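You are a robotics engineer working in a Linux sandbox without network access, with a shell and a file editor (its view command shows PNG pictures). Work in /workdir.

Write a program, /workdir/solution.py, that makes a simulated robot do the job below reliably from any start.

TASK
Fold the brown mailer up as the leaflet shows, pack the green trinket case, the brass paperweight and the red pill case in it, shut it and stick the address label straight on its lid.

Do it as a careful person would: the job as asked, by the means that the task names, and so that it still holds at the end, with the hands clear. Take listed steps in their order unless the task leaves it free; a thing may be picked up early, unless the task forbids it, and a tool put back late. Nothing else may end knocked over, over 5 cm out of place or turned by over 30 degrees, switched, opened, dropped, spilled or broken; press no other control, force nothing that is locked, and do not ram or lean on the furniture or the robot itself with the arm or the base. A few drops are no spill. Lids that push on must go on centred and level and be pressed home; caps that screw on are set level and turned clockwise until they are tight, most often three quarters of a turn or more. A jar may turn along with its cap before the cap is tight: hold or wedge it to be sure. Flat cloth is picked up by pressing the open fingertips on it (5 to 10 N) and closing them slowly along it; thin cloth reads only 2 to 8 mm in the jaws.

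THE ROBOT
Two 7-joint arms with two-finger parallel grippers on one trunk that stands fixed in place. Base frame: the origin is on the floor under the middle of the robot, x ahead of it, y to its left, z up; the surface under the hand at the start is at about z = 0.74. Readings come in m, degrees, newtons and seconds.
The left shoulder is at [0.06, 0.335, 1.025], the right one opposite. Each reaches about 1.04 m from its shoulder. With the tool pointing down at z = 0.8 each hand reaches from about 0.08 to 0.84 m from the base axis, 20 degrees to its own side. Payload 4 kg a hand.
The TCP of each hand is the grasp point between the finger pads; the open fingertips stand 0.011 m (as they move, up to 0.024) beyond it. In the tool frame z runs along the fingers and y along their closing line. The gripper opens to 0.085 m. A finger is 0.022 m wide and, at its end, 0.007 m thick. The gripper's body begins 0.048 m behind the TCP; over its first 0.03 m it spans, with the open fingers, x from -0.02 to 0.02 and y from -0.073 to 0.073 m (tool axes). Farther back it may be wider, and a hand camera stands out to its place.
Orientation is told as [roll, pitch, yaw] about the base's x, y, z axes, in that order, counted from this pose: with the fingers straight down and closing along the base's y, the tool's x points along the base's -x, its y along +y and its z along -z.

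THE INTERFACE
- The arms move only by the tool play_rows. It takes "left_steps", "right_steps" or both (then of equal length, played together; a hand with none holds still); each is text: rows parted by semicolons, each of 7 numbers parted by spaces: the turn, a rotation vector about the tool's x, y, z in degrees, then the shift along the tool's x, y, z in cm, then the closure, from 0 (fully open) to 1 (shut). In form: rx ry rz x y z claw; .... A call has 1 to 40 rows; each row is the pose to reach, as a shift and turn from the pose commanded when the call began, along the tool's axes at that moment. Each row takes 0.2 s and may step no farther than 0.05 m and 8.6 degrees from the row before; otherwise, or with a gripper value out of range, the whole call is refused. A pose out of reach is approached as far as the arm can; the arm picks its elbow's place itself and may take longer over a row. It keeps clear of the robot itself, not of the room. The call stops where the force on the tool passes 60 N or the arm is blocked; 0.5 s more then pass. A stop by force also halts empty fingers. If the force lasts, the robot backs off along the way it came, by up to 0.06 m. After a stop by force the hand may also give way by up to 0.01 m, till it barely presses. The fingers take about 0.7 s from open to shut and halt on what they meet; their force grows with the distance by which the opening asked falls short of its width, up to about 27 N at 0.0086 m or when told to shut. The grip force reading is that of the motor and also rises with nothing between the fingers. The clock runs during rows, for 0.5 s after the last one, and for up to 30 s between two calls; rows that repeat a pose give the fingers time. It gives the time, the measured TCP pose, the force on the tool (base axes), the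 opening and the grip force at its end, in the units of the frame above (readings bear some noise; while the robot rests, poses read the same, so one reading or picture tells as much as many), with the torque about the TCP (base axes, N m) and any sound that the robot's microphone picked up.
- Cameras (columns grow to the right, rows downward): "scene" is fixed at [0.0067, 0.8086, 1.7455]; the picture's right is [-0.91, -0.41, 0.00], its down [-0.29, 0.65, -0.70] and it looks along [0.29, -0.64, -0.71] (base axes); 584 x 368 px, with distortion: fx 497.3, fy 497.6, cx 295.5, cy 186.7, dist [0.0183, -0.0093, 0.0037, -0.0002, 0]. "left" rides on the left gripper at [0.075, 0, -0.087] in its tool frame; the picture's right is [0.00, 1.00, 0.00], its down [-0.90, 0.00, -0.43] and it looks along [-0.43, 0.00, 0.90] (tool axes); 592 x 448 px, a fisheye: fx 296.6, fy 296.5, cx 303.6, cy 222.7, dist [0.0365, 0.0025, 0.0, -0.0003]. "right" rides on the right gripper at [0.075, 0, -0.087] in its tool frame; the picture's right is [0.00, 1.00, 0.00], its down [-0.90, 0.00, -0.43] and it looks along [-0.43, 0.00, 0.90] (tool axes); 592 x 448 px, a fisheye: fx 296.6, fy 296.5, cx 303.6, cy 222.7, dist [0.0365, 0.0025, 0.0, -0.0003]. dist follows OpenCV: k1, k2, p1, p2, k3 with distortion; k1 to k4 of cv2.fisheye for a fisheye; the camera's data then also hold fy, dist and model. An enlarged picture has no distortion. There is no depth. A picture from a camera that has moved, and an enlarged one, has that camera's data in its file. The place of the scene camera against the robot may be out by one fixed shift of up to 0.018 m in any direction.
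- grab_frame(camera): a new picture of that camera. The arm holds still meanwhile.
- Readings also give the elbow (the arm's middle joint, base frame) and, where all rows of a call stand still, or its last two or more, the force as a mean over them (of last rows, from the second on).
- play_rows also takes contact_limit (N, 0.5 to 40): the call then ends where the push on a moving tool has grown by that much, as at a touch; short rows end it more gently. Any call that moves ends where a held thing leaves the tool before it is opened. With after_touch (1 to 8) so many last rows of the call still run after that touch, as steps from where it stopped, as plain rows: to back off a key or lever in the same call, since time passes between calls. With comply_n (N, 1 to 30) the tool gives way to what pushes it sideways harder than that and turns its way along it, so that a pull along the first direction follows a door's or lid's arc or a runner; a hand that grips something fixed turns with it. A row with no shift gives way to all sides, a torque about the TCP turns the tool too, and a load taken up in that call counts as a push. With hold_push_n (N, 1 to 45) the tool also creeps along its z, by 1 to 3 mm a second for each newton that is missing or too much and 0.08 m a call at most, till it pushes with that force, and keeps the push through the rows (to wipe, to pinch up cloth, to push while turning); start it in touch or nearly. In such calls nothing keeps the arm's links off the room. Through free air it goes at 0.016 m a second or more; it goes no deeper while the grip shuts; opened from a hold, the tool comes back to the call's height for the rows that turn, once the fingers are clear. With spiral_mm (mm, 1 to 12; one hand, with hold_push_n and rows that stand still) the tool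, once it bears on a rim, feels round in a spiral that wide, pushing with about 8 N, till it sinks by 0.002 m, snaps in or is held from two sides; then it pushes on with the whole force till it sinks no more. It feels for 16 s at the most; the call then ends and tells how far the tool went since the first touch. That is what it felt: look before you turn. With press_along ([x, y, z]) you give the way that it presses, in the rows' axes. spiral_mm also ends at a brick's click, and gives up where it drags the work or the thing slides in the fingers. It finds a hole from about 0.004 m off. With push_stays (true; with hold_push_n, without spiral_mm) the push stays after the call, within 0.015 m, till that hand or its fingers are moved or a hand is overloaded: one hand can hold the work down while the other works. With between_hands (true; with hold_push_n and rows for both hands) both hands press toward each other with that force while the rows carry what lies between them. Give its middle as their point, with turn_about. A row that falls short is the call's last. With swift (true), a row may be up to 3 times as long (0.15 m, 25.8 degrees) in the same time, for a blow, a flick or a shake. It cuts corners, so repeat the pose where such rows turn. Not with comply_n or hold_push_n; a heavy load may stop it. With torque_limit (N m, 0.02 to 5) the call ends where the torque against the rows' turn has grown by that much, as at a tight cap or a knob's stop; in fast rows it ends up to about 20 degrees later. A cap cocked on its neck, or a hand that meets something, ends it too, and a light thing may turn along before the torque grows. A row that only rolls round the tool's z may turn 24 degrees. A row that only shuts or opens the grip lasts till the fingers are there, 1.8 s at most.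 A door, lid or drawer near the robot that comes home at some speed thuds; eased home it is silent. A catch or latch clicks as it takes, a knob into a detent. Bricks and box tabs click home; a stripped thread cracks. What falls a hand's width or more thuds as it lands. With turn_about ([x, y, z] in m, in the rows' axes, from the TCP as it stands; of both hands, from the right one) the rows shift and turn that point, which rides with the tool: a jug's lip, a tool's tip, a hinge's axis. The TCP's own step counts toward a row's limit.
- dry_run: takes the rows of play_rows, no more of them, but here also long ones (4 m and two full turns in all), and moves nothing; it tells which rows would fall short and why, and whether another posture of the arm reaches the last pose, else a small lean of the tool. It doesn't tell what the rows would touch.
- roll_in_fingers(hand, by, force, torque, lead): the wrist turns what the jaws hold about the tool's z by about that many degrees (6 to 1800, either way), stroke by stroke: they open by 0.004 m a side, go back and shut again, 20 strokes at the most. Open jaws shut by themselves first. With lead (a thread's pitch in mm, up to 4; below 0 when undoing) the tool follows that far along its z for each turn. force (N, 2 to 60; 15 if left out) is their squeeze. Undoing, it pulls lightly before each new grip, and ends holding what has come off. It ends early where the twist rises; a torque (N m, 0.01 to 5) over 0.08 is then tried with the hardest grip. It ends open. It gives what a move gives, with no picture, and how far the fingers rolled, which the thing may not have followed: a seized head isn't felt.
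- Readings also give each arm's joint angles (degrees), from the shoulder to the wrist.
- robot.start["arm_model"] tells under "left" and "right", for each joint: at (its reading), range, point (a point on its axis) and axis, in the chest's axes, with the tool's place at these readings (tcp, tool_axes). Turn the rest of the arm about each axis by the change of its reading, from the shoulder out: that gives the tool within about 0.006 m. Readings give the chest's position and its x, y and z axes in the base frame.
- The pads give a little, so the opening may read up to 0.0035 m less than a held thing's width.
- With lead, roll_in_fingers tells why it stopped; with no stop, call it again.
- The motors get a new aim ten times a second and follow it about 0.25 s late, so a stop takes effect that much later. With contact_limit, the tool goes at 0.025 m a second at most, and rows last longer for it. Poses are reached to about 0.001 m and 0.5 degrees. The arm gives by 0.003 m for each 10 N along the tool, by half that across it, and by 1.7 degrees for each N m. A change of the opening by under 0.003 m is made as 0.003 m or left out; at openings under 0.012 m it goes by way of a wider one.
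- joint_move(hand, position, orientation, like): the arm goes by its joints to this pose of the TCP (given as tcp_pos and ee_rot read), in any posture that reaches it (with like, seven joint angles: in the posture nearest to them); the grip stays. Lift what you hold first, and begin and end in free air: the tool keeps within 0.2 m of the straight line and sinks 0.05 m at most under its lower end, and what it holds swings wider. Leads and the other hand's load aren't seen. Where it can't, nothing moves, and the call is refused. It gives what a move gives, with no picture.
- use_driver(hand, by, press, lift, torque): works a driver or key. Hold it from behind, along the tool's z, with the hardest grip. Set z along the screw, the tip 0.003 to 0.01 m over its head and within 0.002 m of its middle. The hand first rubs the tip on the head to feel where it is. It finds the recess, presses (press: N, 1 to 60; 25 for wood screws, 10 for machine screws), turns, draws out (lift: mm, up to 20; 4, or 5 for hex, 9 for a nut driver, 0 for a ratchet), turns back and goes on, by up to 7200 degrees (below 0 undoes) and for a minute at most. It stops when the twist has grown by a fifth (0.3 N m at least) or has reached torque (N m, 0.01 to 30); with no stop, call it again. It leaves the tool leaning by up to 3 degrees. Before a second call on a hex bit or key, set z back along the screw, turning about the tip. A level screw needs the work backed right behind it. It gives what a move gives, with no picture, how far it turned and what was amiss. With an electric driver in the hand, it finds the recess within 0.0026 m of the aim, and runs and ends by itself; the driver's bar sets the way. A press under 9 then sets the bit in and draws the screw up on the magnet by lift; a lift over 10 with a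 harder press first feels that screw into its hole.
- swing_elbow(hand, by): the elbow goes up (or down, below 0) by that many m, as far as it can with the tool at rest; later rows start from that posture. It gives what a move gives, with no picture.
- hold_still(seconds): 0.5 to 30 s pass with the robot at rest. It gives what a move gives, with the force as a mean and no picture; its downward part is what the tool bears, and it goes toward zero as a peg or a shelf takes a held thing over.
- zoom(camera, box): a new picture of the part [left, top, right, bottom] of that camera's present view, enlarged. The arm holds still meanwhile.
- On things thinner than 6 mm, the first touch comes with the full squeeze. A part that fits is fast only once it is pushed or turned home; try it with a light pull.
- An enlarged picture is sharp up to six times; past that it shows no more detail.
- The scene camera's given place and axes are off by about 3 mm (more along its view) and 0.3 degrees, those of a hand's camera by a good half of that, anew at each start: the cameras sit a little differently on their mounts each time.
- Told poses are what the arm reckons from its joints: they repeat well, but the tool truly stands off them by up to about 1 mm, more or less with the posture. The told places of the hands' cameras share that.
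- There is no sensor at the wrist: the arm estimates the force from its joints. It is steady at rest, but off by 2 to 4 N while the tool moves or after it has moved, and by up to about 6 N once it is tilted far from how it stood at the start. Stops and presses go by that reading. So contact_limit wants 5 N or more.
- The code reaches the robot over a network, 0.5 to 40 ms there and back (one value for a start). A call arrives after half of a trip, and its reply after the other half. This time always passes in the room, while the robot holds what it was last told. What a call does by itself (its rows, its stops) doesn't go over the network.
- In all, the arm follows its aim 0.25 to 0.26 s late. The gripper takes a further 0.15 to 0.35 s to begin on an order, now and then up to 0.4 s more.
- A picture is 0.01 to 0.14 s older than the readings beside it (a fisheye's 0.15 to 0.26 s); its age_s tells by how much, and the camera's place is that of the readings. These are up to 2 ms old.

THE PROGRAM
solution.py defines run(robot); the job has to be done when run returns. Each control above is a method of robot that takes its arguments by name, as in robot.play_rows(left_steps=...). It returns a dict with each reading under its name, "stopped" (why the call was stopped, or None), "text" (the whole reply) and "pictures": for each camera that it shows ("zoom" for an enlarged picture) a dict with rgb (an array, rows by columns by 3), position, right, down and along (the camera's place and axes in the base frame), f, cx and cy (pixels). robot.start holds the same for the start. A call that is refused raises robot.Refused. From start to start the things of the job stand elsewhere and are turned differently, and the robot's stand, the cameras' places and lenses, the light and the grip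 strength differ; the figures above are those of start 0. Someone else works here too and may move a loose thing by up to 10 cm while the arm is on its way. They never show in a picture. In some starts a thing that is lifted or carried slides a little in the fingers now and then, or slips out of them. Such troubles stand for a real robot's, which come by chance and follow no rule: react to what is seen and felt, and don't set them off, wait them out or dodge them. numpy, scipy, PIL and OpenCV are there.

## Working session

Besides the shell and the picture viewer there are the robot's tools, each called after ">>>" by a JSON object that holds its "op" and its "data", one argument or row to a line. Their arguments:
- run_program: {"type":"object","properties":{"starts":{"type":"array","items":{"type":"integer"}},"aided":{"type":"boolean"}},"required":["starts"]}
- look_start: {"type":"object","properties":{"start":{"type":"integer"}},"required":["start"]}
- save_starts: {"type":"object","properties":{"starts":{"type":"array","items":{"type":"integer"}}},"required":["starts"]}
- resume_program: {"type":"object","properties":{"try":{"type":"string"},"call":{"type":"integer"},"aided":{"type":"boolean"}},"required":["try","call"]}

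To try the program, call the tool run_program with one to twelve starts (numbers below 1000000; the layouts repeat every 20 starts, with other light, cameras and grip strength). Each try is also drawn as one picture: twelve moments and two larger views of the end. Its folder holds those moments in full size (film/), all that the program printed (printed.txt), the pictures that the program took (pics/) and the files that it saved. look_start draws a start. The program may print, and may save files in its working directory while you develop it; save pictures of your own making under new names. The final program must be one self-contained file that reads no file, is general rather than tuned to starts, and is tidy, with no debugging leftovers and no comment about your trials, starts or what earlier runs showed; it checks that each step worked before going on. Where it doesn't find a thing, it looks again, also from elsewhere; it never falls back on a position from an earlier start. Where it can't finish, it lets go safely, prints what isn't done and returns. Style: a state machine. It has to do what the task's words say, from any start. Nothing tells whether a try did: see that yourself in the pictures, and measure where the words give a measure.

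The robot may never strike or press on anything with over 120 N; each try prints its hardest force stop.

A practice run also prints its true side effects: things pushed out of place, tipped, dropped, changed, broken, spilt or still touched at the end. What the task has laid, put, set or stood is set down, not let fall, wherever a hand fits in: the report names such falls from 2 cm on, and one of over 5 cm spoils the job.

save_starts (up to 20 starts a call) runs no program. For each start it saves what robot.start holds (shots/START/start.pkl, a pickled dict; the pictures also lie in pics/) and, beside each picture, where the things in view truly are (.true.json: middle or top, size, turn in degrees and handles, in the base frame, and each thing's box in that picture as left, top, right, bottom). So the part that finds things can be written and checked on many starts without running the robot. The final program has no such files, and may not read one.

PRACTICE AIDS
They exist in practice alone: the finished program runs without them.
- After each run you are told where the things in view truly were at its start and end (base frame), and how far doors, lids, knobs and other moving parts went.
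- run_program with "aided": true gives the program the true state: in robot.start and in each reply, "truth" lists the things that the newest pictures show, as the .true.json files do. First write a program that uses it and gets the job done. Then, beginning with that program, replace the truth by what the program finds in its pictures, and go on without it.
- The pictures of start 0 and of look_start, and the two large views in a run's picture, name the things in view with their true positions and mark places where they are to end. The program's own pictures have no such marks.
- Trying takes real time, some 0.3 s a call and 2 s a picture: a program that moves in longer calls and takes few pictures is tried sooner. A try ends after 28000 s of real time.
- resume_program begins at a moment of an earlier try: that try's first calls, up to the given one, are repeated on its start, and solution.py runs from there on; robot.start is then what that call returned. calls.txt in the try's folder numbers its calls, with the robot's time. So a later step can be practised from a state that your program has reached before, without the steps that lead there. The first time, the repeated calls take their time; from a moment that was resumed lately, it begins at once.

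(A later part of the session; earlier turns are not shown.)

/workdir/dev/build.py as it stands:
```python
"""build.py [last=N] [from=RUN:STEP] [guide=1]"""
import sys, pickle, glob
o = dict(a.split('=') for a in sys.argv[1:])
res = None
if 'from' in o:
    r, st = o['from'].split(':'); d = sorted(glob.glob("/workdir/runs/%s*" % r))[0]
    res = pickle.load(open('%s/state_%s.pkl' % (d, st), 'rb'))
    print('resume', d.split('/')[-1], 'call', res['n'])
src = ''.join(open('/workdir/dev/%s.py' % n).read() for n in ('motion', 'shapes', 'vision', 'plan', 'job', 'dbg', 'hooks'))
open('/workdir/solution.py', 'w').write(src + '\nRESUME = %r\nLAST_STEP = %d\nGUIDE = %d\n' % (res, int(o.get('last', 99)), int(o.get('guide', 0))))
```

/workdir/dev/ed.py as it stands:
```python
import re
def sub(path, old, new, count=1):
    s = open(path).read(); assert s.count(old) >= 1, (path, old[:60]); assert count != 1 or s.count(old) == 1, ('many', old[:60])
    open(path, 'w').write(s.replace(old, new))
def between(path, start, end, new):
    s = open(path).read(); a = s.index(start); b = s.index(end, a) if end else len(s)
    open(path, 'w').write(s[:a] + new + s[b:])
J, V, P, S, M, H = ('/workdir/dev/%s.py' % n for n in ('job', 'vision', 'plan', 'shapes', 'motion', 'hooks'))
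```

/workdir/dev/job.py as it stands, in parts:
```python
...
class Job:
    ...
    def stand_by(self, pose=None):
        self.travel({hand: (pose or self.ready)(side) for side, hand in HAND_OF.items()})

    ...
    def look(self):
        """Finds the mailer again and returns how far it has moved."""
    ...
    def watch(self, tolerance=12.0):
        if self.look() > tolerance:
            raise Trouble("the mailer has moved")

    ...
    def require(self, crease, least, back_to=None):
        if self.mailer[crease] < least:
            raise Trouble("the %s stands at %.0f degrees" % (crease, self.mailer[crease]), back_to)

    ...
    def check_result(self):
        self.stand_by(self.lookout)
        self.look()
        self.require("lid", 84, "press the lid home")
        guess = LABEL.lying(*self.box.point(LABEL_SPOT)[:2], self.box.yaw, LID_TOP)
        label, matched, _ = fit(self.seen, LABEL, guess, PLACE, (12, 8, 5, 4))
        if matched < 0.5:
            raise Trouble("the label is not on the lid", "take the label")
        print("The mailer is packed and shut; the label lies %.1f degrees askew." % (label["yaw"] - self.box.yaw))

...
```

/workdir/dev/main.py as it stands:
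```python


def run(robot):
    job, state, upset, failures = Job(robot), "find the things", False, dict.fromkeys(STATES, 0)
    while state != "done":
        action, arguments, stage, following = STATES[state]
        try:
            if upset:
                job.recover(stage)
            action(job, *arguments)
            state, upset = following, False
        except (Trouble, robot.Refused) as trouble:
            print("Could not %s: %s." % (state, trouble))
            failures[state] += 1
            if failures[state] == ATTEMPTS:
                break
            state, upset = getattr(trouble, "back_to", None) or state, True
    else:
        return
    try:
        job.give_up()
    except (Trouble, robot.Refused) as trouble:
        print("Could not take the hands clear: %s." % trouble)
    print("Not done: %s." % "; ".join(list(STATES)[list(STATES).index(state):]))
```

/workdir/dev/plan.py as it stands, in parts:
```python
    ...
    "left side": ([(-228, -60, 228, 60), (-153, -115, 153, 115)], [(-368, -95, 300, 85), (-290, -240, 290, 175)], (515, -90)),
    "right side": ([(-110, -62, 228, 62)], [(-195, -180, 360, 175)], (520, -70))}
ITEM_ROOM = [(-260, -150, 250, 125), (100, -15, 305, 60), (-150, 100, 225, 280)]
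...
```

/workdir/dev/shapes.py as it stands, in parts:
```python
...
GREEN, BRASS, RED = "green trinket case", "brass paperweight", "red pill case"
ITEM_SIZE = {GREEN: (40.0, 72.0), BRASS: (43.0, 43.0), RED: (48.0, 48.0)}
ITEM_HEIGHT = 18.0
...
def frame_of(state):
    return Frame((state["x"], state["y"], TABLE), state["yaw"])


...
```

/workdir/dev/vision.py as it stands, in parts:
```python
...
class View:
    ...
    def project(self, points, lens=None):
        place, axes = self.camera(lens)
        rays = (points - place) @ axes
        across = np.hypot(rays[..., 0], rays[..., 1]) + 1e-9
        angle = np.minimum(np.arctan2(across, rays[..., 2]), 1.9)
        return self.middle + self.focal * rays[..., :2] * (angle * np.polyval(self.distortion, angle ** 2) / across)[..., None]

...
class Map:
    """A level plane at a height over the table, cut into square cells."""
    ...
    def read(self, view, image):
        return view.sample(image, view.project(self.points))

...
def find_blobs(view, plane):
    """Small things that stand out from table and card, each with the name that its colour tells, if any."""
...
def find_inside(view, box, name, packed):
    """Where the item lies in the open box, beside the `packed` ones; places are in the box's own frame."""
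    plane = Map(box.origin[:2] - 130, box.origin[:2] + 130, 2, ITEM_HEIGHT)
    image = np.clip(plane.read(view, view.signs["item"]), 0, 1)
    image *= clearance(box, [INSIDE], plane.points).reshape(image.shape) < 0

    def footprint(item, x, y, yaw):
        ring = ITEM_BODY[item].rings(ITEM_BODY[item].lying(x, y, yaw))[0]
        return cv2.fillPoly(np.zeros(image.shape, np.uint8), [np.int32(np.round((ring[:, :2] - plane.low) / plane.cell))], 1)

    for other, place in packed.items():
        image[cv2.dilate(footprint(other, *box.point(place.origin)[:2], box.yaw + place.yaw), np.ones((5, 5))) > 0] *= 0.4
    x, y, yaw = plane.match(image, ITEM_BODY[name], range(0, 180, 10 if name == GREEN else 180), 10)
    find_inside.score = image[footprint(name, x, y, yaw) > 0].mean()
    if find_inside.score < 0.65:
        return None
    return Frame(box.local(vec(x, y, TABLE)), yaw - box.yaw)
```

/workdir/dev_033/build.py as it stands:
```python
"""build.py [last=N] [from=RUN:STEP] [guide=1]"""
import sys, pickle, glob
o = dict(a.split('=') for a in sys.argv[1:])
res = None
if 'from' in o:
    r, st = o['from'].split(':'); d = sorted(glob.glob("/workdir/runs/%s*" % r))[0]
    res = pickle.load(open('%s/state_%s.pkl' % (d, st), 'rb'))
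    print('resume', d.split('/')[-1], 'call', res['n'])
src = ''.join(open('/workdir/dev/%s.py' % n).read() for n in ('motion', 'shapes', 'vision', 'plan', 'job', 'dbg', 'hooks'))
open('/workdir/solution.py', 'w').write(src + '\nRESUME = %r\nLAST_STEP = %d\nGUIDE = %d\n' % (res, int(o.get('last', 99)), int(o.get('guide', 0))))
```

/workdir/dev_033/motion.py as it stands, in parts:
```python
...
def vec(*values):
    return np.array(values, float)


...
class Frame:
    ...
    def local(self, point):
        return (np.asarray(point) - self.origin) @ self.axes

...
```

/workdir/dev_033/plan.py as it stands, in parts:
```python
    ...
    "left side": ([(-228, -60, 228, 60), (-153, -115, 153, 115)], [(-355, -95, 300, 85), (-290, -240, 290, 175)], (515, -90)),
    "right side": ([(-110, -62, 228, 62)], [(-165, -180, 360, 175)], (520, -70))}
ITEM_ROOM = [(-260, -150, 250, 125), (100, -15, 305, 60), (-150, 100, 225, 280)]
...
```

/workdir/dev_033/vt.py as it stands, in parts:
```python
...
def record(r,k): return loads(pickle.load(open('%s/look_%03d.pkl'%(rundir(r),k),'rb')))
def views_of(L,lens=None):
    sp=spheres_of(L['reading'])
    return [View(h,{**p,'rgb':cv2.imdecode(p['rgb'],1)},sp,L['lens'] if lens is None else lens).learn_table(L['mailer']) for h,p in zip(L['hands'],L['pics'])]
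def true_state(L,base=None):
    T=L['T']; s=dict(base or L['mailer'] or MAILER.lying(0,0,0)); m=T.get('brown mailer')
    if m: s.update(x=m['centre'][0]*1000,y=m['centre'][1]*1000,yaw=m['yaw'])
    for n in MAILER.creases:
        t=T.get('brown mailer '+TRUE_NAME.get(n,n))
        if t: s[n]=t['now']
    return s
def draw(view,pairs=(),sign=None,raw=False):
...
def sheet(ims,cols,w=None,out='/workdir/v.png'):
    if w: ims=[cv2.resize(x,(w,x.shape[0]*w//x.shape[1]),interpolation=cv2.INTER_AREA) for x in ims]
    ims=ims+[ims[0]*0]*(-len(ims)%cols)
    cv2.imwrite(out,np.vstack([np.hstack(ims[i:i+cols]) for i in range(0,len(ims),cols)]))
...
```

```bash
cd /workdir; cat > /tmp/e.py <<'E'
exec(open('/workdir/dev/ed.py').read())
sub(P, '[(-195, -180, 360, 175)]', '[(-165, -180, 360, 175)]')
sub(J, '''        self.stand_by(self.lookout)
        self.look()
        self.require("lid", 84, "press''', '''        self.look()
        self.require("lid", 80, "press''')
E
python3 /tmp/e.py; python3 dev/build.py guide=1; python3 dev/fake.py 0 11 | cut -c1-250
cat > /tmp/a.py <<'E'
exec(open('/workdir/dev/vt.py').read())
for r,ks in (('033_0',(42,45,48)),('033_3',(49,52,55)),('033_6',(52,55,58)),('033_8',(42,47,50)),('033_11',(40,43,46)),('033_14',(50,53,56))):
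    packed={}; out=[]
    for k,name in zip(ks,ITEM_SIZE):
        L=record(r,k); V=views_of(L); b=frame_of(true_state(L))
        p=find_inside(V[1],b,name,packed); sc=find_inside.score; t=L['T'][name]; tl=b.local(vec(*t['centre'])*1000)
        packed[name]=Frame(tl*(1,1,0),t['yaw']-b.yaw); 
        nxt=[n for n in ITEM_SIZE if n not in packed]
        fs=[(find_inside(V[1],b,n,packed),find_inside.score)[1] for n in nxt]
        out.append('%s %.2f e%s absent%s'%(name[0],sc,p and np.int32(p.origin-tl)[:2],np.round(fs,2).tolist()))
    print(r,*out)
E
python3 /tmp/a.py
```

```text
0 t=467 (460,-70,-87) (510,-100,-87) 2front_[hh=8] 15wing[j:l7=3]
11 t=474 (480,-110,-87) (480,-180,-80) (520,-110,-87) 2front_[hh=8] 6ears[j:r7=1] 14wing[j:l7=3] 15wing[j:l7=2]
033_0 g 0.90 e[-3 20] absent[0.4699999988079071, 0.44999998807907104] b 0.87 e[0 0] absent[0.5600000023841858] r 0.95 e[12 -3] absent[]
033_3 g 0.87 e[-17   5] absent[0.49000000953674316, 0.4399999976158142] b 0.94 e[ 2 -2] absent[0.5] r 0.96 e[10 -4] absent[]
033_6 g 0.94 e[16 -6] absent[0.47999998927116394, 0.4399999976158142] b 0.89 e[0 2] absent[0.5299999713897705] r 0.96 e[ 9 -3] absent[]
033_8 g 0.93 e[-2 22] absent[0.5199999809265137, 0.5299999713897705] b 0.93 e[ 1 -2] absent[0.5400000214576721] r 0.96 e[10 -5] absent[]
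033_11 g 0.93 e[-2 20] absent[0.5600000023841858, 0.5199999809265137] b 0.92 e[2 0] absent[0.5199999809265137] r 0.95 e[11 -3] absent[]
033_14 g 0.92 e[ 0 20] absent[0.5099999904632568, 0.49000000953674316] b 0.89 e[ 2 -3] absent[0.44999998807907104] r 0.94 e[12 -5] absent[]
```

```bash
cd /workdir; sed -i 's/find_inside.score < 0.65/find_inside.score < 0.7/' dev/vision.py; python3 dev/build.py guide=1
```

```text
(no output)
```

>>> {"op": "run_program", "data": {
  "starts": [1,5,6,11,16,19],
  "aided": true
}}

```text
start 1: the program ran to its end; ended at 693 s after 421 calls; force stops 0; side effects: none; picture: runs/034_start1/film.png
truly, at the start (base frame, m): brown mailer middle [0.406, -0.052, 0.741], turned -90.0 degrees; green trinket case middle [0.683, -0.174, 0.748], turned -156.0 degrees; brown mailer inside top [0.41, -0.052, 0.743], turned -90.0 degrees; brass paperweight middle [0.533, -0.248, 0.748], turned -153.0 degrees; red pill case middle [0.405, -0.363, 0.749], turned 32.0 degrees; address label middle [0.468, 0.31, 0.815], turned -89.0 degrees; label dispenser middle [0.543, 0.31, 0.782], turned -89.0 degrees; brown mailer left back ear middle [0.491, 0.073, 0.741], turned to 0.0 degrees (shut 90.0, open 0.0); brown mailer left inner wall middle [0.407, 0.145, 0.741], turned to 0.0 degrees (shut 90.0, open 0.0); brown mailer left lid wing middle [0.577, 0.06, 0.741], turned to 0.0 degrees (shut 90.0, open 0.0); brown mailer left wall top middle [0.407, 0.113, 0.741], turned to 0.0 degrees (shut 90.0, open 0.0); brown mailer right inner wall middle [0.404, -0.248, 0.741], turned to 0.0 degrees (shut 90.0, open 0.0); brown mailer right wall top middle [0.405, -0.216, 0.741], turned to 0.0 degrees (shut 90.0, open 0.0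); brown mailer left outer wall middle [0.407, 0.081, 0.741], turned to -0.0 degrees (shut 90.0, open 0.0); brown mailer right back ear middle [0.489, -0.177, 0.741], turned to 0.0 degrees (shut 90.0, open 0.0); brown mailer right outer wall middle [0.405, -0.184, 0.741], turned to -0.0 degrees (shut 90.0, open 0.0)
truly, at the end (base frame, m): brown mailer middle [0.523, -0.061, 0.741], turned -85.0 degrees; address label middle [0.527, -0.079, 0.799], turned -83.0 degrees; brown mailer right wall top middle [0.532, -0.161, 0.799], turned to 90.6 degrees (shut 90.0, open 0.0); brown mailer left wall top middle [0.515, 0.039, 0.8], turned to 88.1 degrees (shut 90.0, open 0.0); brown mailer right lid wing middle [0.531, -0.149, 0.776], turned to 100.2 degrees (shut 90.0, open 0.0); brown mailer lid middle [0.524, -0.061, 0.797], turned to 91.5 degrees (shut 90.0, open 0.0); brown mailer right inner wall middle [0.531, -0.157, 0.771], turned to 88.7 degrees (shut 90.0, open 0.0); brown mailer right outer wall middle [0.532, -0.164, 0.771], turned to 89.5 degrees (shut 90.0, open 0.0); brown mailer left outer wall middle [0.515, 0.042, 0.771], turned to 89.5 degrees (shut 90.0, open 0.0); brown mailer left lid wing middle [0.517, 0.027, 0.776], turned to 100.5 degrees (shut 90.0, open 0.0); brown mailer left inner wall middle [0.515, 0.035, 0.771], turned to 91.2 degrees (shut 90.0, open 0.0); brown mailer back wall middle [0.579, -0.057, 0.771], turned to 90.9 degrees (shut 90.0, open 0.0); brown mailer tuck flap middle [0.47, -0.066, 0.769], turned to 88.1 degrees (shut 90.0, open 0.0); brown mailer front wall middle [0.467, -0.066, 0.77], turned to 89.4 degrees (shut 90.0, open 0.0); label dispenser middle [0.543, 0.31, 0.782], turned -89.0 degrees; mailer leaflet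 middle [0.895, -0.052, 0.873], turned -94.0 degrees
truly, parts that move: brown mailer left back ear turns from 90 (shut) to 0 (open) degrees: 0 at the start, -40.5 to 149.5 on the way, 89.5 at the end; brown mailer left inner wall turns from 90 (shut) to 0 (open) degrees: 0 at the start, 0 to 128.3 on the way, 91.2 at the end; brown mailer left lid wing turns from 90 (shut) to 0 (open) degrees: 0 at the start, 0 to 172 on the way, 100.5 at the end; brown mailer left wall top turns from 90 (shut) to 0 (open) degrees: 0 at the start, 0 to 92.3 on the way, 88.1 at the end; brown mailer right inner wall turns from 90 (shut) to 0 (open) degrees: 0 at the start, 0 to 127.5 on the way, 88.7 at the end; brown mailer right wall top turns from 90 (shut) to 0 (open) degrees: 0 at the start, 0 to 93.6 on the way, 90.6 at the end; brown mailer left outer wall turns from 90 (shut) to 0 (open) degrees: -0 at the start, -0.1 to 90.5 on the way, 89.5 at the end; brown mailer right back ear turns from 90 (shut) to 0 (open) degrees: 0 at the start, -40.5 to 151 on the way, 89.5 at the end
The mailer is packed and shut; the label lies 2.7 degrees askew.

start 5: the program ran to its end; ended at 112 s after 85 calls; force stops 0; side effects: none; picture: runs/034_start5/film.png
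truly, at the start (base frame, m): brown mailer middle [0.472, -0.053, 0.741], turned -66.0 degrees; green trinket case middle [0.578, -0.313, 0.748], turned -72.0 degrees; brown mailer inside top [0.476, -0.051, 0.743], turned -66.0 degrees; brass paperweight middle [0.416, -0.333, 0.748], turned -119.0 degrees; red pill case middle [0.374, -0.231, 0.749], turned 150.0 degrees; address label middle [0.396, 0.278, 0.815], turned -77.0 degrees; brown mailer right inner wall middle [0.552, -0.233, 0.741], turned to 0.0 degrees (shut 90.0, open 0.0); brown mailer right wall top middle [0.539, -0.204, 0.741], turned to 0.0 degrees (shut 90.0, open 0.0); brown mailer right outer wall middle [0.526, -0.174, 0.741], turned to -0.0 degrees (shut 90.0, open 0.0); brown mailer right front ear middle [0.446, -0.201, 0.741], turned to -0.0 degrees (shut 90.0, open 0.0); brown mailer left front ear middle [0.345, 0.028, 0.741], turned to -0.0 degrees (shut 90.0, open 0.0); brown mailer right back ear middle [0.6, -0.133, 0.741], turned to 0.0 degrees (shut 90.0, open 0.0); brown mailer left outer wall middle [0.419, 0.068, 0.741], turned to -0.0 degrees (shut 90.0, open 0.0); brown mailer left wall top middle [0.406, 0.098, 0.741], turned to 0.0 degrees (shut 90.0, open 0.0); brown mailer left inner wall middle [0.393, 0.127, 0.741], turned to 0.0 degrees (shut 90.0, open 0.0); brown mailer front wall middle [0.394, -0.087, 0.741], turned to 0.0 degrees (shut 90.0, open 0.0)
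truly, at the end (base frame, m): brown mailer middle [0.472, -0.053, 0.741], turned -66.0 degrees; green trinket case middle [0.578, -0.313, 0.748], turned -72.0 degrees; brown mailer inside top [0.476, -0.051, 0.743], turned -66.0 degrees; brass paperweight middle [0.416, -0.333, 0.748], turned -119.0 degrees; red pill case middle [0.374, -0.231, 0.749], turned 150.0 degrees; address label middle [0.396, 0.278, 0.815], turned -77.0 degrees; brown mailer left inner wall middle [0.393, 0.127, 0.741], turned to 0.0 degrees (shut 90.0, open 0.0); brown mailer left wall top middle [0.406, 0.098, 0.741], turned to 0.0 degrees (shut 90.0, open 0.0); brown mailer right front ear middle [0.446, -0.201, 0.741], turned to -0.0 degrees (shut 90.0, open 0.0); label dispenser middle [0.469, 0.295, 0.782], turned -77.0 degrees; brown mailer left outer wall middle [0.419, 0.068, 0.741], turned to -0.0 degrees (shut 90.0, open 0.0); brown mailer left front ear middle [0.345, 0.028, 0.741], turned to -0.0 degrees (shut 90.0, open 0.0); brown mailer right inner wall middle [0.552, -0.233, 0.741], turned to 0.0 degrees (shut 90.0, open 0.0); brown mailer right wall top middle [0.539, -0.204, 0.741], turned to 0.0 degrees (shut 90.0, open 0.0); brown mailer right outer wall middle [0.526, -0.174, 0.741], turned to -0.0 degrees (shut 90.0, open 0.0); brown mailer left back ear middle [0.499, 0.095, 0.741], turned to 0.0 degrees (shut 90.0, open 0.0)
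truly, parts that move: brown mailer right inner wall turns from 90 (shut) to 0 (open) degrees: 0 at the start, 0 to 0 on the way, 0 at the end; brown mailer right wall top turns from 90 (shut) to 0 (open) degrees: 0 at the start, 0 to 0 on the way, 0 at the end; brown mailer right outer wall turns from 90 (shut) to 0 (open) degrees: -0 at the start, -0 to -0 on the way, -0 at the end; brown mailer right front ear turns from 90 (shut) to 0 (open) degrees: -0 at the start, -0 to -0 on the way, -0 at the end; brown mailer left front ear turns from 90 (shut) to 0 (open) degrees: -0 at the start, -0 to -0 on the way, -0 at the end; brown mailer right back ear turns from 90 (shut) to 0 (open) degrees: 0 at the start, 0 to 0 on the way, 0 at the end; brown mailer left outer wall turns from 90 (shut) to 0 (open) degrees: -0 at the start, -0 to -0 on the way, -0 at the end; brown mailer left wall top turns from 90 (shut) to 0 (open) degrees: 0 at the start, 0 to 0 on the way, 0 at the end

start 6: the program ran to its end; ended at 756 s after 465 calls; force stops 0; side effects: none; picture: runs/034_start6/film.png
truly, at the start (base frame, m): brown mailer middle [0.388, 0.025, 0.741], turned -86.0 degrees; green trinket case middle [0.677, -0.188, 0.748], turned -4.0 degrees; brown mailer inside top [0.392, 0.025, 0.743], turned -86.0 degrees; brass paperweight middle [0.372, -0.3, 0.748], turned 105.0 degrees; red pill case middle [0.564, -0.233, 0.749], turned -105.0 degrees; address label middle [0.563, 0.235, 0.815], turned -112.0 degrees; label dispenser middle [0.632, 0.208, 0.782], turned -112.0 degrees; brown mailer left lid wing middle [0.55, 0.15, 0.741], turned to 0.0 degrees (shut 90.0, open 0.0); brown mailer left back ear middle [0.463, 0.156, 0.741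], turned to 0.0 degrees (shut 90.0, open 0.0); brown mailer lid middle [0.557, 0.037, 0.741], turned to -0.0 degrees (shut 90.0, open 0.0); brown mailer back wall middle [0.473, 0.031, 0.741], turned to -0.0 degrees (shut 90.0, open 0.0); brown mailer left outer wall middle [0.378, 0.157, 0.741], turned to -0.0 degrees (shut 90.0, open 0.0); brown mailer left wall top middle [0.376, 0.189, 0.741], turned to 0.0 degrees (shut 90.0, open 0.0); brown mailer tuck flap middle [0.637, 0.043, 0.741], turned to -0.0 degrees (shut 90.0, open 0.0); brown mailer left inner wall middle [0.374, 0.221, 0.741], turned to 0.0 degrees (shut 90.0, open 0.0); brown mailer left front ear middle [0.295, 0.143, 0.741], turned to -0.0 degrees (shut 90.0, open 0.0)
truly, at the end (base frame, m): brown mailer middle [0.527, -0.069, 0.741], turned -86.0 degrees; address label middle [0.533, -0.087, 0.799], turned -84.0 degrees; brown mailer right wall top middle [0.535, -0.169, 0.8], turned to 89.4 degrees (shut 90.0, open 0.0); brown mailer lid middle [0.528, -0.069, 0.797], turned to 91.5 degrees (shut 90.0, open 0.0); brown mailer left wall top middle [0.52, 0.031, 0.8], turned to 86.3 degrees (shut 90.0, open 0.0); brown mailer right lid wing middle [0.535, -0.157, 0.776], turned to 99.6 degrees (shut 90.0, open 0.0); brown mailer right inner wall middle [0.535, -0.165, 0.771], turned to 89.9 degrees (shut 90.0, open 0.0); brown mailer right outer wall middle [0.535, -0.172, 0.771], turned to 89.5 degrees (shut 90.0, open 0.0); brown mailer left outer wall middle [0.52, 0.034, 0.771], turned to 89.5 degrees (shut 90.0, open 0.0); brown mailer left lid wing middle [0.521, 0.019, 0.776], turned to 100.5 degrees (shut 90.0, open 0.0); brown mailer left inner wall middle [0.52, 0.027, 0.771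], turned to 93.0 degrees (shut 90.0, open 0.0); brown mailer back wall middle [0.583, -0.065, 0.771], turned to 90.9 degrees (shut 90.0, open 0.0); brown mailer tuck flap middle [0.474, -0.073, 0.769], turned to 88.0 degrees (shut 90.0, open 0.0); brown mailer front wall middle [0.471, -0.073, 0.77], turned to 89.4 degrees (shut 90.0, open 0.0); label dispenser middle [0.632, 0.208, 0.782], turned -112.0 degrees; mailer leaflet middle [0.866, -0.136, 0.873], turned -101.0 degrees
truly, parts that move: brown mailer left lid wing turns from 90 (shut) to 0 (open) degrees: 0 at the start, 0 to 172 on the way, 100.5 at the end; brown mailer left back ear turns from 90 (shut) to 0 (open) degrees: 0 at the start, -42.2 to 149.1 on the way, 89.5 at the end; brown mailer lid turns from 90 (shut) to 0 (open) degrees: -0 at the start, -16.3 to 91.5 on the way, 91.5 at the end; brown mailer back wall turns from 90 (shut) to 0 (open) degrees: -0 at the start, -0 to 151.6 on the way, 90.9 at the end; brown mailer left outer wall turns from 90 (shut) to 0 (open) degrees: -0 at the start, -0.1 to 90.5 on the way, 89.5 at the end; brown mailer left wall top turns from 90 (shut) to 0 (open) degrees: 0 at the start, 0 to 90.2 on the way, 86.3 at the end; brown mailer tuck flap turns from 90 (shut) to 0 (open) degrees: -0 at the start, -0 to 113.2 on the way, 88 at the end; brown mailer left inner wall turns from 90 (shut) to 0 (open) degrees: 0 at the start, 0 to 126.1 on the way, 93 at the end
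The mailer is packed and shut; the label lies 1.9 degrees askew.

start 11: the program ran to its end; ended at 739 s after 445 calls; force stops 0; side effects: none; picture: runs/034_start11/film.png
truly, at the start (base frame, m): brown mailer middle [0.536, -0.157, 0.741], turned -85.0 degrees; green trinket case middle [0.54, -0.479, 0.748], turned -130.0 degrees; brown mailer inside top [0.54, -0.157, 0.743], turned -85.0 degrees; brass paperweight middle [0.651, -0.48, 0.748], turned -11.0 degrees; red pill case middle [0.409, -0.388, 0.749], turned -131.0 degrees; address label middle [0.652, 0.113, 0.815], turned -88.0 degrees; brown mailer left outer wall middle [0.526, -0.025, 0.741], turned to -0.0 degrees (shut 90.0, open 0.0); brown mailer left wall top middle [0.523, 0.007, 0.741], turned to 0.0 degrees (shut 90.0, open 0.0); brown mailer left back ear middle [0.61, -0.026, 0.741], turned to 0.0 degrees (shut 90.0, open 0.0); brown mailer left inner wall middle [0.52, 0.039, 0.741], turned to 0.0 degrees (shut 90.0, open 0.0); brown mailer left front ear middle [0.442, -0.039, 0.741], turned to -0.0 degrees (shut 90.0, open 0.0); brown mailer back wall middle [0.622, -0.15, 0.741], turned to -0.0 degrees (shut 90.0, open 0.0); brown mailer right inner wall middle [0.552, -0.353, 0.741], turned to 0.0 degrees (shut 90.0, open 0.0); brown mailer left lid wing middle [0.697, -0.03, 0.741], turned to 0.0 degrees (shut 90.0, open 0.0); brown mailer front wall middle [0.451, -0.164, 0.741], turned to 0.0 degrees (shut 90.0, open 0.0); brown mailer right front ear middle [0.462, -0.288, 0.741], turned to -0.0 degrees (shut 90.0, open 0.0)
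truly, at the end (base frame, m): brown mailer middle [0.522, -0.104, 0.741], turned -86.0 degrees; address label middle [0.527, -0.122, 0.799], turned -83.0 degrees; brown mailer right wall top middle [0.529, -0.204, 0.8], turned to 89.8 degrees (shut 90.0, open 0.0); brown mailer left wall top middle [0.516, -0.004, 0.8], turned to 89.4 degrees (shut 90.0, open 0.0); brown mailer right lid wing middle [0.528, -0.191, 0.776], turned to 100.7 degrees (shut 90.0, open 0.0); brown mailer lid middle [0.523, -0.104, 0.797], turned to 91.5 degrees (shut 90.0, open 0.0); brown mailer right inner wall middle [0.528, -0.2, 0.771], turned to 89.5 degrees (shut 90.0, open 0.0); brown mailer right outer wall middle [0.529, -0.207, 0.771], turned to 89.5 degrees (shut 90.0, open 0.0); brown mailer left outer wall middle [0.515, 0.0, 0.771], turned to 89.5 degrees (shut 90.0, open 0.0); brown mailer left lid wing middle [0.517, -0.015, 0.776], turned to 99.9 degrees (shut 90.0, open 0.0); brown mailer left inner wall middle [0.516, -0.007, 0.771], turned to 89.9 degrees (shut 90.0, open 0.0); brown mailer back wall middle [0.578, -0.1, 0.771], turned to 90.9 degrees (shut 90.0, open 0.0); brown mailer tuck flap middle [0.468, -0.107, 0.769], turned to 88.1 degrees (shut 90.0, open 0.0); brown mailer front wall middle [0.465, -0.107, 0.77], turned to 89.4 degrees (shut 90.0, open 0.0); label dispenser middle [0.726, 0.116, 0.782], turned -88.0 degrees; mailer leaflet middle [0.972, -0.169, 0.873], turned -84.0 degrees
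truly, parts that move: brown mailer left outer wall turns from 90 (shut) to 0 (open) degrees: -0 at the start, -0.1 to 90.6 on the way, 89.5 at the end; brown mailer left wall top turns from 90 (shut) to 0 (open) degrees: 0 at the start, 0 to 93.3 on the way, 89.4 at the end; brown mailer left back ear turns from 90 (shut) to 0 (open) degrees: 0 at the start, -39.4 to 150.2 on the way, 89.5 at the end; brown mailer left inner wall turns from 90 (shut) to 0 (open) degrees: 0 at the start, 0 to 137.8 on the way, 89.9 at the end; brown mailer left front ear turns from 90 (shut) to 0 (open) degrees: -0 at the start, -74.7 to 150.4 on the way, 89.5 at the end; brown mailer back wall turns from 90 (shut) to 0 (open) degrees: -0 at the start, -0 to 151 on the way, 90.9 at the end; brown mailer right inner wall turns from 90 (shut) to 0 (open) degrees: 0 at the start, 0 to 127.4 on the way, 89.5 at the end; brown mailer left lid wing turns from 90 (shut) to 0 (open) degrees: 0 at the start, 0 to 172 on the way, 99.9 at the end
The mailer is packed and shut; the label lies 3.8 degrees askew.

start 16: the program ran to its end; ended at 754 s after 454 calls; force stops 0; side effects: none; picture: runs/034_start16/film.png
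truly, at the start (base frame, m): brown mailer middle [0.486, -0.059, 0.741], turned -73.0 degrees; green trinket case middle [0.63, -0.354, 0.748], turned -19.0 degrees; brown mailer inside top [0.49, -0.058, 0.743], turned -73.0 degrees; brass paperweight middle [0.518, -0.333, 0.748], turned -115.0 degrees; red pill case middle [0.417, -0.387, 0.749], turned -171.0 degrees; address label middle [0.563, 0.251, 0.815], turned -73.0 degrees; brown mailer right inner wall middle [0.544, -0.247, 0.741], turned to 0.0 degrees (shut 90.0, open 0.0); brown mailer right wall top middle [0.535, -0.217, 0.741], turned to 0.0 degrees (shut 90.0, open 0.0); brown mailer right front ear middle [0.442, -0.203, 0.741], turned to -0.0 degrees (shut 90.0, open 0.0); brown mailer right outer wall middle [0.525, -0.186, 0.741], turned to -0.0 degrees (shut 90.0, open 0.0); brown mailer left front ear middle [0.369, 0.035, 0.741], turned to -0.0 degrees (shut 90.0, open 0.0); brown mailer left outer wall middle [0.447, 0.067, 0.741], turned to -0.0 degrees (shut 90.0, open 0.0); brown mailer left wall top middle [0.437, 0.098, 0.741], turned to 0.0 degrees (shut 90.0, open 0.0); brown mailer left inner wall middle [0.428, 0.129, 0.741], turned to 0.0 degrees (shut 90.0, open 0.0); brown mailer front wall middle [0.404, -0.084, 0.741], turned to 0.0 degrees (shut 90.0, open 0.0); brown mailer right back ear middle [0.603, -0.154, 0.741], turned to 0.0 degrees (shut 90.0, open 0.0)
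truly, at the end (base frame, m): address label middle [0.528, -0.096, 0.799], turned -86.0 degrees; brown mailer lid middle [0.526, -0.074, 0.797], turned to 91.5 degrees (shut 90.0, open 0.0); brown mailer left wall top middle [0.519, 0.026, 0.8], turned to 87.9 degrees (shut 90.0, open 0.0); brown mailer right wall top middle [0.531, -0.174, 0.8], turned to 88.3 degrees (shut 90.0, open 0.0); brown mailer left lid wing middle [0.521, 0.014, 0.776], turned to 100.7 degrees (shut 90.0, open 0.0); brown mailer left inner wall middle [0.519, 0.022, 0.771], turned to 91.4 degrees (shut 90.0, open 0.0); brown mailer back wall middle [0.581, -0.071, 0.771], turned to 90.9 degrees (shut 90.0, open 0.0); brown mailer left outer wall middle [0.519, 0.029, 0.771], turned to 89.5 degrees (shut 90.0, open 0.0); brown mailer tuck flap middle [0.471, -0.077, 0.769], turned to 88.0 degrees (shut 90.0, open 0.0); brown mailer front wall middle [0.468, -0.077, 0.77], turned to 89.4 degrees (shut 90.0, open 0.0); brown mailer left front ear middle [0.487, 0.024, 0.769], turned to 89.5 degrees (shut 90.0, open 0.0); brown mailer right outer wall middle [0.531, -0.177, 0.771], turned to 89.5 degrees (shut 90.0, open 0.0); brown mailer right lid wing middle [0.531, -0.162, 0.776], turned to 100.6 degrees (shut 90.0, open 0.0); brown mailer right inner wall middle [0.53, -0.17, 0.771], turned to 91.0 degrees (shut 90.0, open 0.0); label dispenser middle [0.634, 0.273, 0.782], turned -73.0 degrees; mailer leaflet middle [0.913, -0.034, 0.873], turned -78.0 degrees
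truly, parts that move: brown mailer right inner wall turns from 90 (shut) to 0 (open) degrees: 0 at the start, 0 to 128.2 on the way, 91 at the end; brown mailer right wall top turns from 90 (shut) to 0 (open) degrees: 0 at the start, 0 to 91.6 on the way, 88.3 at the end; brown mailer right front ear turns from 90 (shut) to 0 (open) degrees: -0 at the start, -74.9 to 150.1 on the way, 89.5 at the end; brown mailer right outer wall turns from 90 (shut) to 0 (open) degrees: -0 at the start, -0.1 to 90.5 on the way, 89.5 at the end; brown mailer left front ear turns from 90 (shut) to 0 (open) degrees: -0 at the start, -74.9 to 150.4 on the way, 89.5 at the end; brown mailer left outer wall turns from 90 (shut) to 0 (open) degrees: -0 at the start, -0.1 to 90.5 on the way, 89.5 at the end; brown mailer left wall top turns from 90 (shut) to 0 (open) degrees: 0 at the start, 0 to 91.7 on the way, 87.9 at the end; brown mailer left inner wall turns from 90 (shut) to 0 (open) degrees: 0 at the start, 0 to 124.4 on the way, 91.4 at the end
The mailer is packed and shut; the label lies -0.2 degrees askew.

start 19: the program ran to its end; ended at 754 s after 445 calls; force stops 0; side effects: none; picture: runs/034_start19/film.png
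truly, at the start (base frame, m): brown mailer middle [0.436, -0.073, 0.741], turned -59.0 degrees; green trinket case middle [0.565, -0.316, 0.748], turned 148.0 degrees; brown mailer inside top [0.44, -0.071, 0.743], turned -59.0 degrees; brass paperweight middle [0.482, -0.383, 0.748], turned -82.0 degrees; red pill case middle [0.585, -0.408, 0.749], turned -179.0 degrees; address label middle [0.495, 0.23, 0.815], turned -105.0 degrees; brown mailer left outer wall middle [0.368, 0.04, 0.741], turned to -0.0 degrees (shut 90.0, open 0.0); brown mailer left wall top middle [0.351, 0.068, 0.741], turned to 0.0 degrees (shut 90.0, open 0.0); brown mailer left front ear middle [0.3, -0.01, 0.741], turned to -0.0 degrees (shut 90.0, open 0.0); brown mailer left inner wall middle [0.335, 0.095, 0.741], turned to 0.0 degrees (shut 90.0, open 0.0); brown mailer left back ear middle [0.444, 0.077, 0.741], turned to 0.0 degrees (shut 90.0, open 0.0); brown mailer front wall middle [0.363, -0.117, 0.741], turned to 0.0 degrees (shut 90.0, open 0.0); brown mailer back wall middle [0.51, -0.029, 0.741], turned to -0.0 degrees (shut 90.0, open 0.0); brown mailer left lid wing middle [0.524, 0.112, 0.741], turned to 0.0 degrees (shut 90.0, open 0.0); brown mailer lid middle [0.582, 0.014, 0.741], turned to -0.0 degrees (shut 90.0, open 0.0); brown mailer right inner wall middle [0.538, -0.241, 0.741], turned to 0.0 degrees (shut 90.0, open 0.0)
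truly, at the end (base frame, m): brown mailer middle [0.525, -0.065, 0.741], turned -85.0 degrees; address label middle [0.532, -0.083, 0.799], turned -84.0 degrees; brown mailer right wall top middle [0.533, -0.165, 0.8], turned to 90.4 degrees (shut 90.0, open 0.0); brown mailer left wall top middle [0.517, 0.034, 0.8], turned to 85.7 degrees (shut 90.0, open 0.0); brown mailer right lid wing middle [0.532, -0.154, 0.776], turned to 99.5 degrees (shut 90.0, open 0.0); brown mailer lid middle [0.525, -0.065, 0.797], turned to 91.5 degrees (shut 90.0, open 0.0); brown mailer right inner wall middle [0.532, -0.162, 0.771], turned to 88.9 degrees (shut 90.0, open 0.0); brown mailer right outer wall middle [0.533, -0.169, 0.771], turned to 89.5 degrees (shut 90.0, open 0.0); brown mailer left outer wall middle [0.516, 0.038, 0.771], turned to 89.5 degrees (shut 90.0, open 0.0); brown mailer left lid wing middle [0.518, 0.022, 0.776], turned to 100.7 degrees (shut 90.0, open 0.0); brown mailer left inner wall middle [0.517, 0.031, 0.772], turned to 93.6 degrees (shut 90.0, open 0.0); brown mailer back wall middle [0.58, -0.061, 0.771], turned to 90.9 degrees (shut 90.0, open 0.0); brown mailer tuck flap middle [0.471, -0.07, 0.769], turned to 88.0 degrees (shut 90.0, open 0.0); brown mailer front wall middle [0.468, -0.07, 0.77], turned to 89.4 degrees (shut 90.0, open 0.0); label dispenser middle [0.567, 0.21, 0.782], turned -105.0 degrees; mailer leaflet middle [0.856, -0.098, 0.873], turned -98.0 degrees
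truly, parts that move: brown mailer left outer wall turns from 90 (shut) to 0 (open) degrees: -0 at the start, -0.1 to 90.5 on the way, 89.5 at the end; brown mailer left wall top turns from 90 (shut) to 0 (open) degrees: 0 at the start, 0 to 90 on the way, 85.7 at the end; brown mailer left front ear turns from 90 (shut) to 0 (open) degrees: -0 at the start, -74.4 to 150.1 on the way, 89.5 at the end; brown mailer left inner wall turns from 90 (shut) to 0 (open) degrees: 0 at the start, 0 to 125.7 on the way, 93.6 at the end; brown mailer left back ear turns from 90 (shut) to 0 (open) degrees: 0 at the start, -41.3 to 149.7 on the way, 89.5 at the end; brown mailer front wall turns from 90 (shut) to 0 (open) degrees: 0 at the start, 0 to 159.8 on the way, 89.4 at the end; brown mailer back wall turns from 90 (shut) to 0 (open) degrees: -0 at the start, -0 to 151.4 on the way, 90.9 at the end; brown mailer left lid wing turns from 90 (shut) to 0 (open) degrees: 0 at the start, 0 to 172 on the way, 100.7 at the end
The mailer is packed and shut; the label lies 1.8 degrees askew.
```

```bash
cd /workdir
for f in runs/034*/log.txt; do echo "== $f"; sed -E 's/ #[0-9]+ t[0-9]+:/:/; s/^([0-9]+)[a-z_]+/|\1/' $f | tr -d '\n' | sed -E 's/\|[0-9]+:\|/|/g' | cut -c1-1300; echo; done
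```

```text
== runs/034_start1/log.txt
|0: edge 280.5 leaf 792.0 items 3|1: r b g goal(470,-60,-87)|2: lag7 12 fw=24/26 mv7 13 fw=?/90 rfe=-40/-38 lfe=-40/-37|3: lag6 16 rw=27/26|4: 19 bw=?/90 LID=?/0 rw=2/-4 lbe=-18/-16 mv10|5: goal(510,-110,-87)|6: 24 rfe=86/87 rbe=88/86 rw=2/-12|7: 27 lfe=86/85|8: lag2 29 liw=33/37 {#206 cc}|9: goal(520,-70,-87)|10: lag3 36 riw=30/32 {#250 cc}|11: g in0.97 (-52,3) /(-54,6,11)|12: b in0.97 (54,23) /(54,26,11)|13: r in0.95 (11,-13) /(10,-13,12)|14: 49 rw=100/110|15: 52 lw=101/108|16: 53 e-1,-3,-0 c9/3 c9/5 c9/4 c9/4 c9/4 c9/7|17: 55 LID=?/84 TF=?/97 56 LID=?/88 TF=?/86|18: held 3,8,3.0|19: held 1,6,3.3|20: 62 mv11

== runs/034_start11/log.txt
|0: edge 331.5 leaf 864.0 items 3|1: g b r goal(480,-110,-87)|2: lag9 12 fw=24/24 13 fw=?/92 rfe=-41/-40 lfe=-41/-40|3: lag6 16 rw=27/26|4: 18 e-3,-1,0 19 bw=?/90 LID=?/0 rw=0/-8 lbe=-17/-17 mv6|5: goal(480,-180,-80)|6: 23 rw=0/-13 24 rfe=86/86 rbe=86/83|7: 27 lfe=86/86|8: lag2 29 liw=32/37 {#209 cc}|9: 31 e0,-3,0 goal(520,-110,-87)|10: lag3 36 riw=31/34 {#254 cc}|11: g in0.97 (-51,11) /(-54,7,11)|12: w30.7 TROUBLE the brass paperweight is not in the fingers|12: RECOVERED b in0.97 (51,23) /(53,28,11)|13: r in0.95 (11,-11) /(10,-11,12)|14: 52 rw=101/107|15: 55 lw=100/107|16: 56 e0,-3,-0 c9/2 c9/1 c9/4 c9/2 c9/4 c9/4|17: 58 LID=83/84 TF=96/97 59 LID=92/88 TF=?/87|18: held None|19: held 1,5,2.3|20: 65 mv11

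== runs/034_start16/log.txt
|0: edge 280.5 leaf 784.0 items 3|1: r g b goal(470,-60,-87)|2: lag9 12 fw=24/22 mv7 13 fw=?/92 rfe=-41/-40 lfe=-41/-39|3: lag6 16 rw=28/27|4: 19 bw=?/90 LID=?/0 rw=-1/-5 lbe=-18/-19|5: goal(500,-110,-80)|6: 24 rfe=86/87|7: 27 lfe=87/86|8: lag3 29 liw=31/37 {#207 cc}|9: goal(520,-70,-87)|10: lag3 36 riw=31/34 {#251 cc}|11: g in0.97 (-51,15) /(-54,8,11)|12: b in0.98 (53,23) /(54,28,11)|13: w36.0 TROUBLE the red pill case is not in the fingers|13: RECOVERED r in0.96 (11,-13) /(10,-12,12)|14: 56 rw=101/107|15: 59 lw=101/109|16: 60 e-1,-3,-0 c9/3 c9/1 c9/3 c9/1 c9/3 c9/6|17: 62 LID=83/84 TF=96/97 63 LID=91/87 TF=88/89|18: held -1,1,-0.4|19: held 2,6,-1.0|20:

== runs/034_start19/log.txt
|0: edge 280.5 leaf 736.0 items 3|1: w35.9 TROUBLE the red pill case is not in the fingers|1: RECOVERED r b g goal(460,-70,-94)|2: lag8 16 fw=24/23 17 fw=?/91 rfe=-41/-39 lfe=-41/-39|3: lag6 20 rw=28/28|4: 23 bw=?/90 LID=?/0 rw=-1/-7 lbe=-18/-19|5: goal(490,-180,-80)|6: 27 rw=-1/-15 28 rfe=87/81 rbe=86/83|7: 31 lfe=86/86 lbe=86/82|8: lag2 33 liw=33/37 {#231 cc}|9: goal(520,-70,-87)|10: lag3 40 riw=30/33 {#275 cc}|11: g in0.99 (-50,4) /(-53,7,11)|12: b in0.97 (51,18) /(53,24,11)|13: r in0.96 (11,-13) /(11,-13,12)|14: 53 rw=100/106|15: 56 lw=101/112|16: 57 lw=101/114 c10/1 c10/3 c10/5 c10/4 c10/4 c10/5|17: 59 LID=83/83 TF=96/97 60 LID=91/87 TF=88/88|18: held -0,8,3.5|19: held 1,7,2.1|20: 66 mv8

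== runs/034_start5/log.txt
|0: edge 328.5 leaf 824.0 items 2|1: TROUBLE the brass paperweight is not in sight|1: RECOVERED TROUBLE the brass paperweight is not in sight|1: RECOVERED TROUBLE the brass paperweight is not in sight

== runs/034_start6/log.txt
|0: edge 280.5 leaf 744.0 items 3|1: b r g goal(450,-40,-87) 9 mv16 goal(450,-40,-87)|2: lag8 15 fw=24/25 mv6 16 fw=?/92 rfe=-41/-40 lfe=-41/-39|3: lag6 19 rw=27/28|4: 22 bw=?/90 LID=?/0 rw=-1/-5 lbe=-18/-18|5: goal(490,-170,-80)|6: 27 rfe=85/75 rbe=85/78 rw=-1/-15|7: 30 lfe=87/80|8: lag3 32 liw=33/35 {#222 cc}|9: goal(520,-70,-87)|10: lag3 39 riw=30/34 {#270 cc}|11: g in0.98 (-49,16) /(-53,9,11)|12: b TROUBLE a move ended early (stopped in row 2 (right hand): the held thing left|12: RECOVERED b {#335 stopped in row 2 (right hand): the force on the tool changed by as much as was asked; the commanded pose now lies on the row's lin} in0.98 (52,26) /(52,31,11)|13: r in0.95 (11,-11) /(10,-11,12)|14: 55 rw=100/108|15: 58 lw=101/111|16: 60 lw=101/115 c9/3 c9/3 c9/3 c9/3 c9/6 c9/5|17: 61 LID=84/84 TF=96/97 62 LID=92/87 TF=88/88|18: held 1,7,4.7|19: held -0,5,2.4|20:
```

```bash
cd /workdir; cat > /tmp/a.py <<'E'
exec(open('/workdir/dev/vt.py').read())
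ims=[];ims2=[]
for k in (1,2,3,4,5,6,7):
    L=record('034_5',k); V=views_of(L); v=V[-1]; c=vec(416,-333,749)
    px=np.int32(v.project(c[None])[0]); 
    if not(40<px[0]<550 and 40<px[1]<410): print(k,'out'); continue
    im=cv2.imdecode(L['pics'][-1]['rgb'],1)[:,:,::-1]
    cr=lambda im: cv2.resize(np.ascontiguousarray(im[px[1]-40:px[1]+40,px[0]-40:px[0]+40]),(160,160))
    ims.append(cr(im)); ims2.append(cr(draw(v,sign='item')))
    print(k,np.median(v.relative[px[1]-6:px[1]+6,px[0]-6:px[0]+6].reshape(-1,3),0).round(2).tolist(), [(n,np.int32(p.origin[:2])) for n,p in find_blobs(v,Map((220, -760), (860, 330), 1.5, ITEM_HEIGHT / 2))])
sheet(ims+ims2,len(ims))
E
python3 /tmp/a.py
```

```text
1 [-0.17000000178813934, -0.23999999463558197, 0.49000000953674316] [('red pill case', array([ 369, -230], dtype=int32)), ('green trinket case', array([ 576, -312], dtype=int32)), (None, array([ 414, -332], dtype=int32))]
2 [-0.18000000715255737, -0.23999999463558197, 0.5400000214576721] [('green trinket case', array([ 577, -311], dtype=int32)), (None, array([ 414, -332], dtype=int32))]
3 [-0.029999999329447746, 0.20000000298023224, -0.5299999713897705] [('red pill case', array([ 372, -228], dtype=int32)), (None, array([ 577, -311], dtype=int32))]
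4 [-0.019999999552965164, 0.2199999988079071, -0.1599999964237213] [('green trinket case', array([ 578, -312], dtype=int32))]
5 out
6 out
7 out
```

View /workdir/v.png

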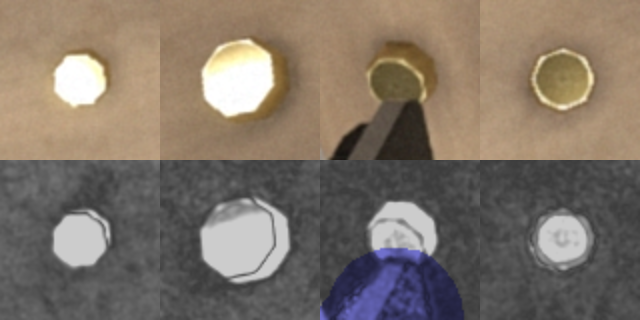

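```bash
cd /workdir; cat > /tmp/a.py <<'E'
exec(open('/workdir/dev/vt.py').read())
ims=[]
for r in ('034_1','034_6','033_14','034_19'):
    best=[]
    for k in range(1,70):
        try: L=record(r,k)
        except Exception: break
        t=L['T'].get(BRASS)
        if not t or not L['tag'].startswith('12'): continue
        v=views_of(L)[-1]; c=vec(*t['centre'])*1000
        best.append((np.linalg.norm(c-v.told_place),k,v,c,L))
    for d,k,v,c,L in sorted(best,key=lambda b:b[0])[:2]:
        px=np.int32(v.project(c[None])[0]); im=np.pad(cv2.imdecode(L['pics'][-1]['rgb'],1)[:,:,::-1],((100,100),(100,100),(0,0))); h=int(300*40/d); px+=100
        ims.append(cv2.resize(np.ascontiguousarray(im[px[1]-h:px[1]+h,px[0]-h:px[0]+h]),(250,250),interpolation=cv2.INTER_CUBIC))
sheet(ims,4)
E
python3 /tmp/a.py; n=$(grep -o '^12pack #[0-9]*' runs/034_start6/log.txt | head -1 | cut -d'#' -f2); awk -v n=$n '$1>=n+5 && $1<=n+38' runs/034_start6/trace.txt | sed -E 's/ q[-0-9,]+//g; s/ l\[.*w[0-9.]+ r/ r/' | grep -v hold
```

```text
302 play t470 r[ 436 -486  786] F[ 1  0 -1] w63.1
303 play t472 r[ 436 -486  765] F[ 0  0 -1] w63.1
304 play t473 r[ 434 -484  772] F[0 0 4] w41.2
305 play t474 r[ 434 -485  798] F[0 1 0] w31.2
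309 play t476 r[ 417 -466  867] F[ 0  0 -1] w43.3
310 play t478 r[ 417 -466  867] F[ 0  0 -1] w43.3
311 play t480 r[ 417 -486 1030] F[ 1  0 -1] w43.3
312 play t483 r[ 417 -486 1030] F[1 0 0] w43.3
313 play t485 r[ 465 -264 1089] F[ 0  0 -1] w43.3
314 join t489 r[ 470 -270 1092] F[0 0 0] w43.3
315 play t491 r[ 497 -302  975] F[0 0 1] w0.0
319 play t496 r[ 466 -492  887] F[1 3 2] w70.0
322 play t499 r[ 466 -491  887] F[1 3 1] w70.0
323 play t501 r[ 451 -496  830] F[2 2 0] w77.1
326 play t504 r[ 442 -484  784] F[1 3 0] w63.1
327 play t505 r[ 442 -484  764] F[ 1  0 -1] w63.1
328 play t507 r[ 441 -483  771] F[0 1 3] w41.6
329 play t508 r[ 442 -484  797] F[ 1  1 -2] w38.4
330 play t511 r[ 508 -340  798] F[ 1  1 -1] w38.4
334 play t516 r[ 541 -101  782] F[ 0  1 -2] w38.4
335 play t517 r[ 542 -101  782] F[2 1 0] w38.4
```

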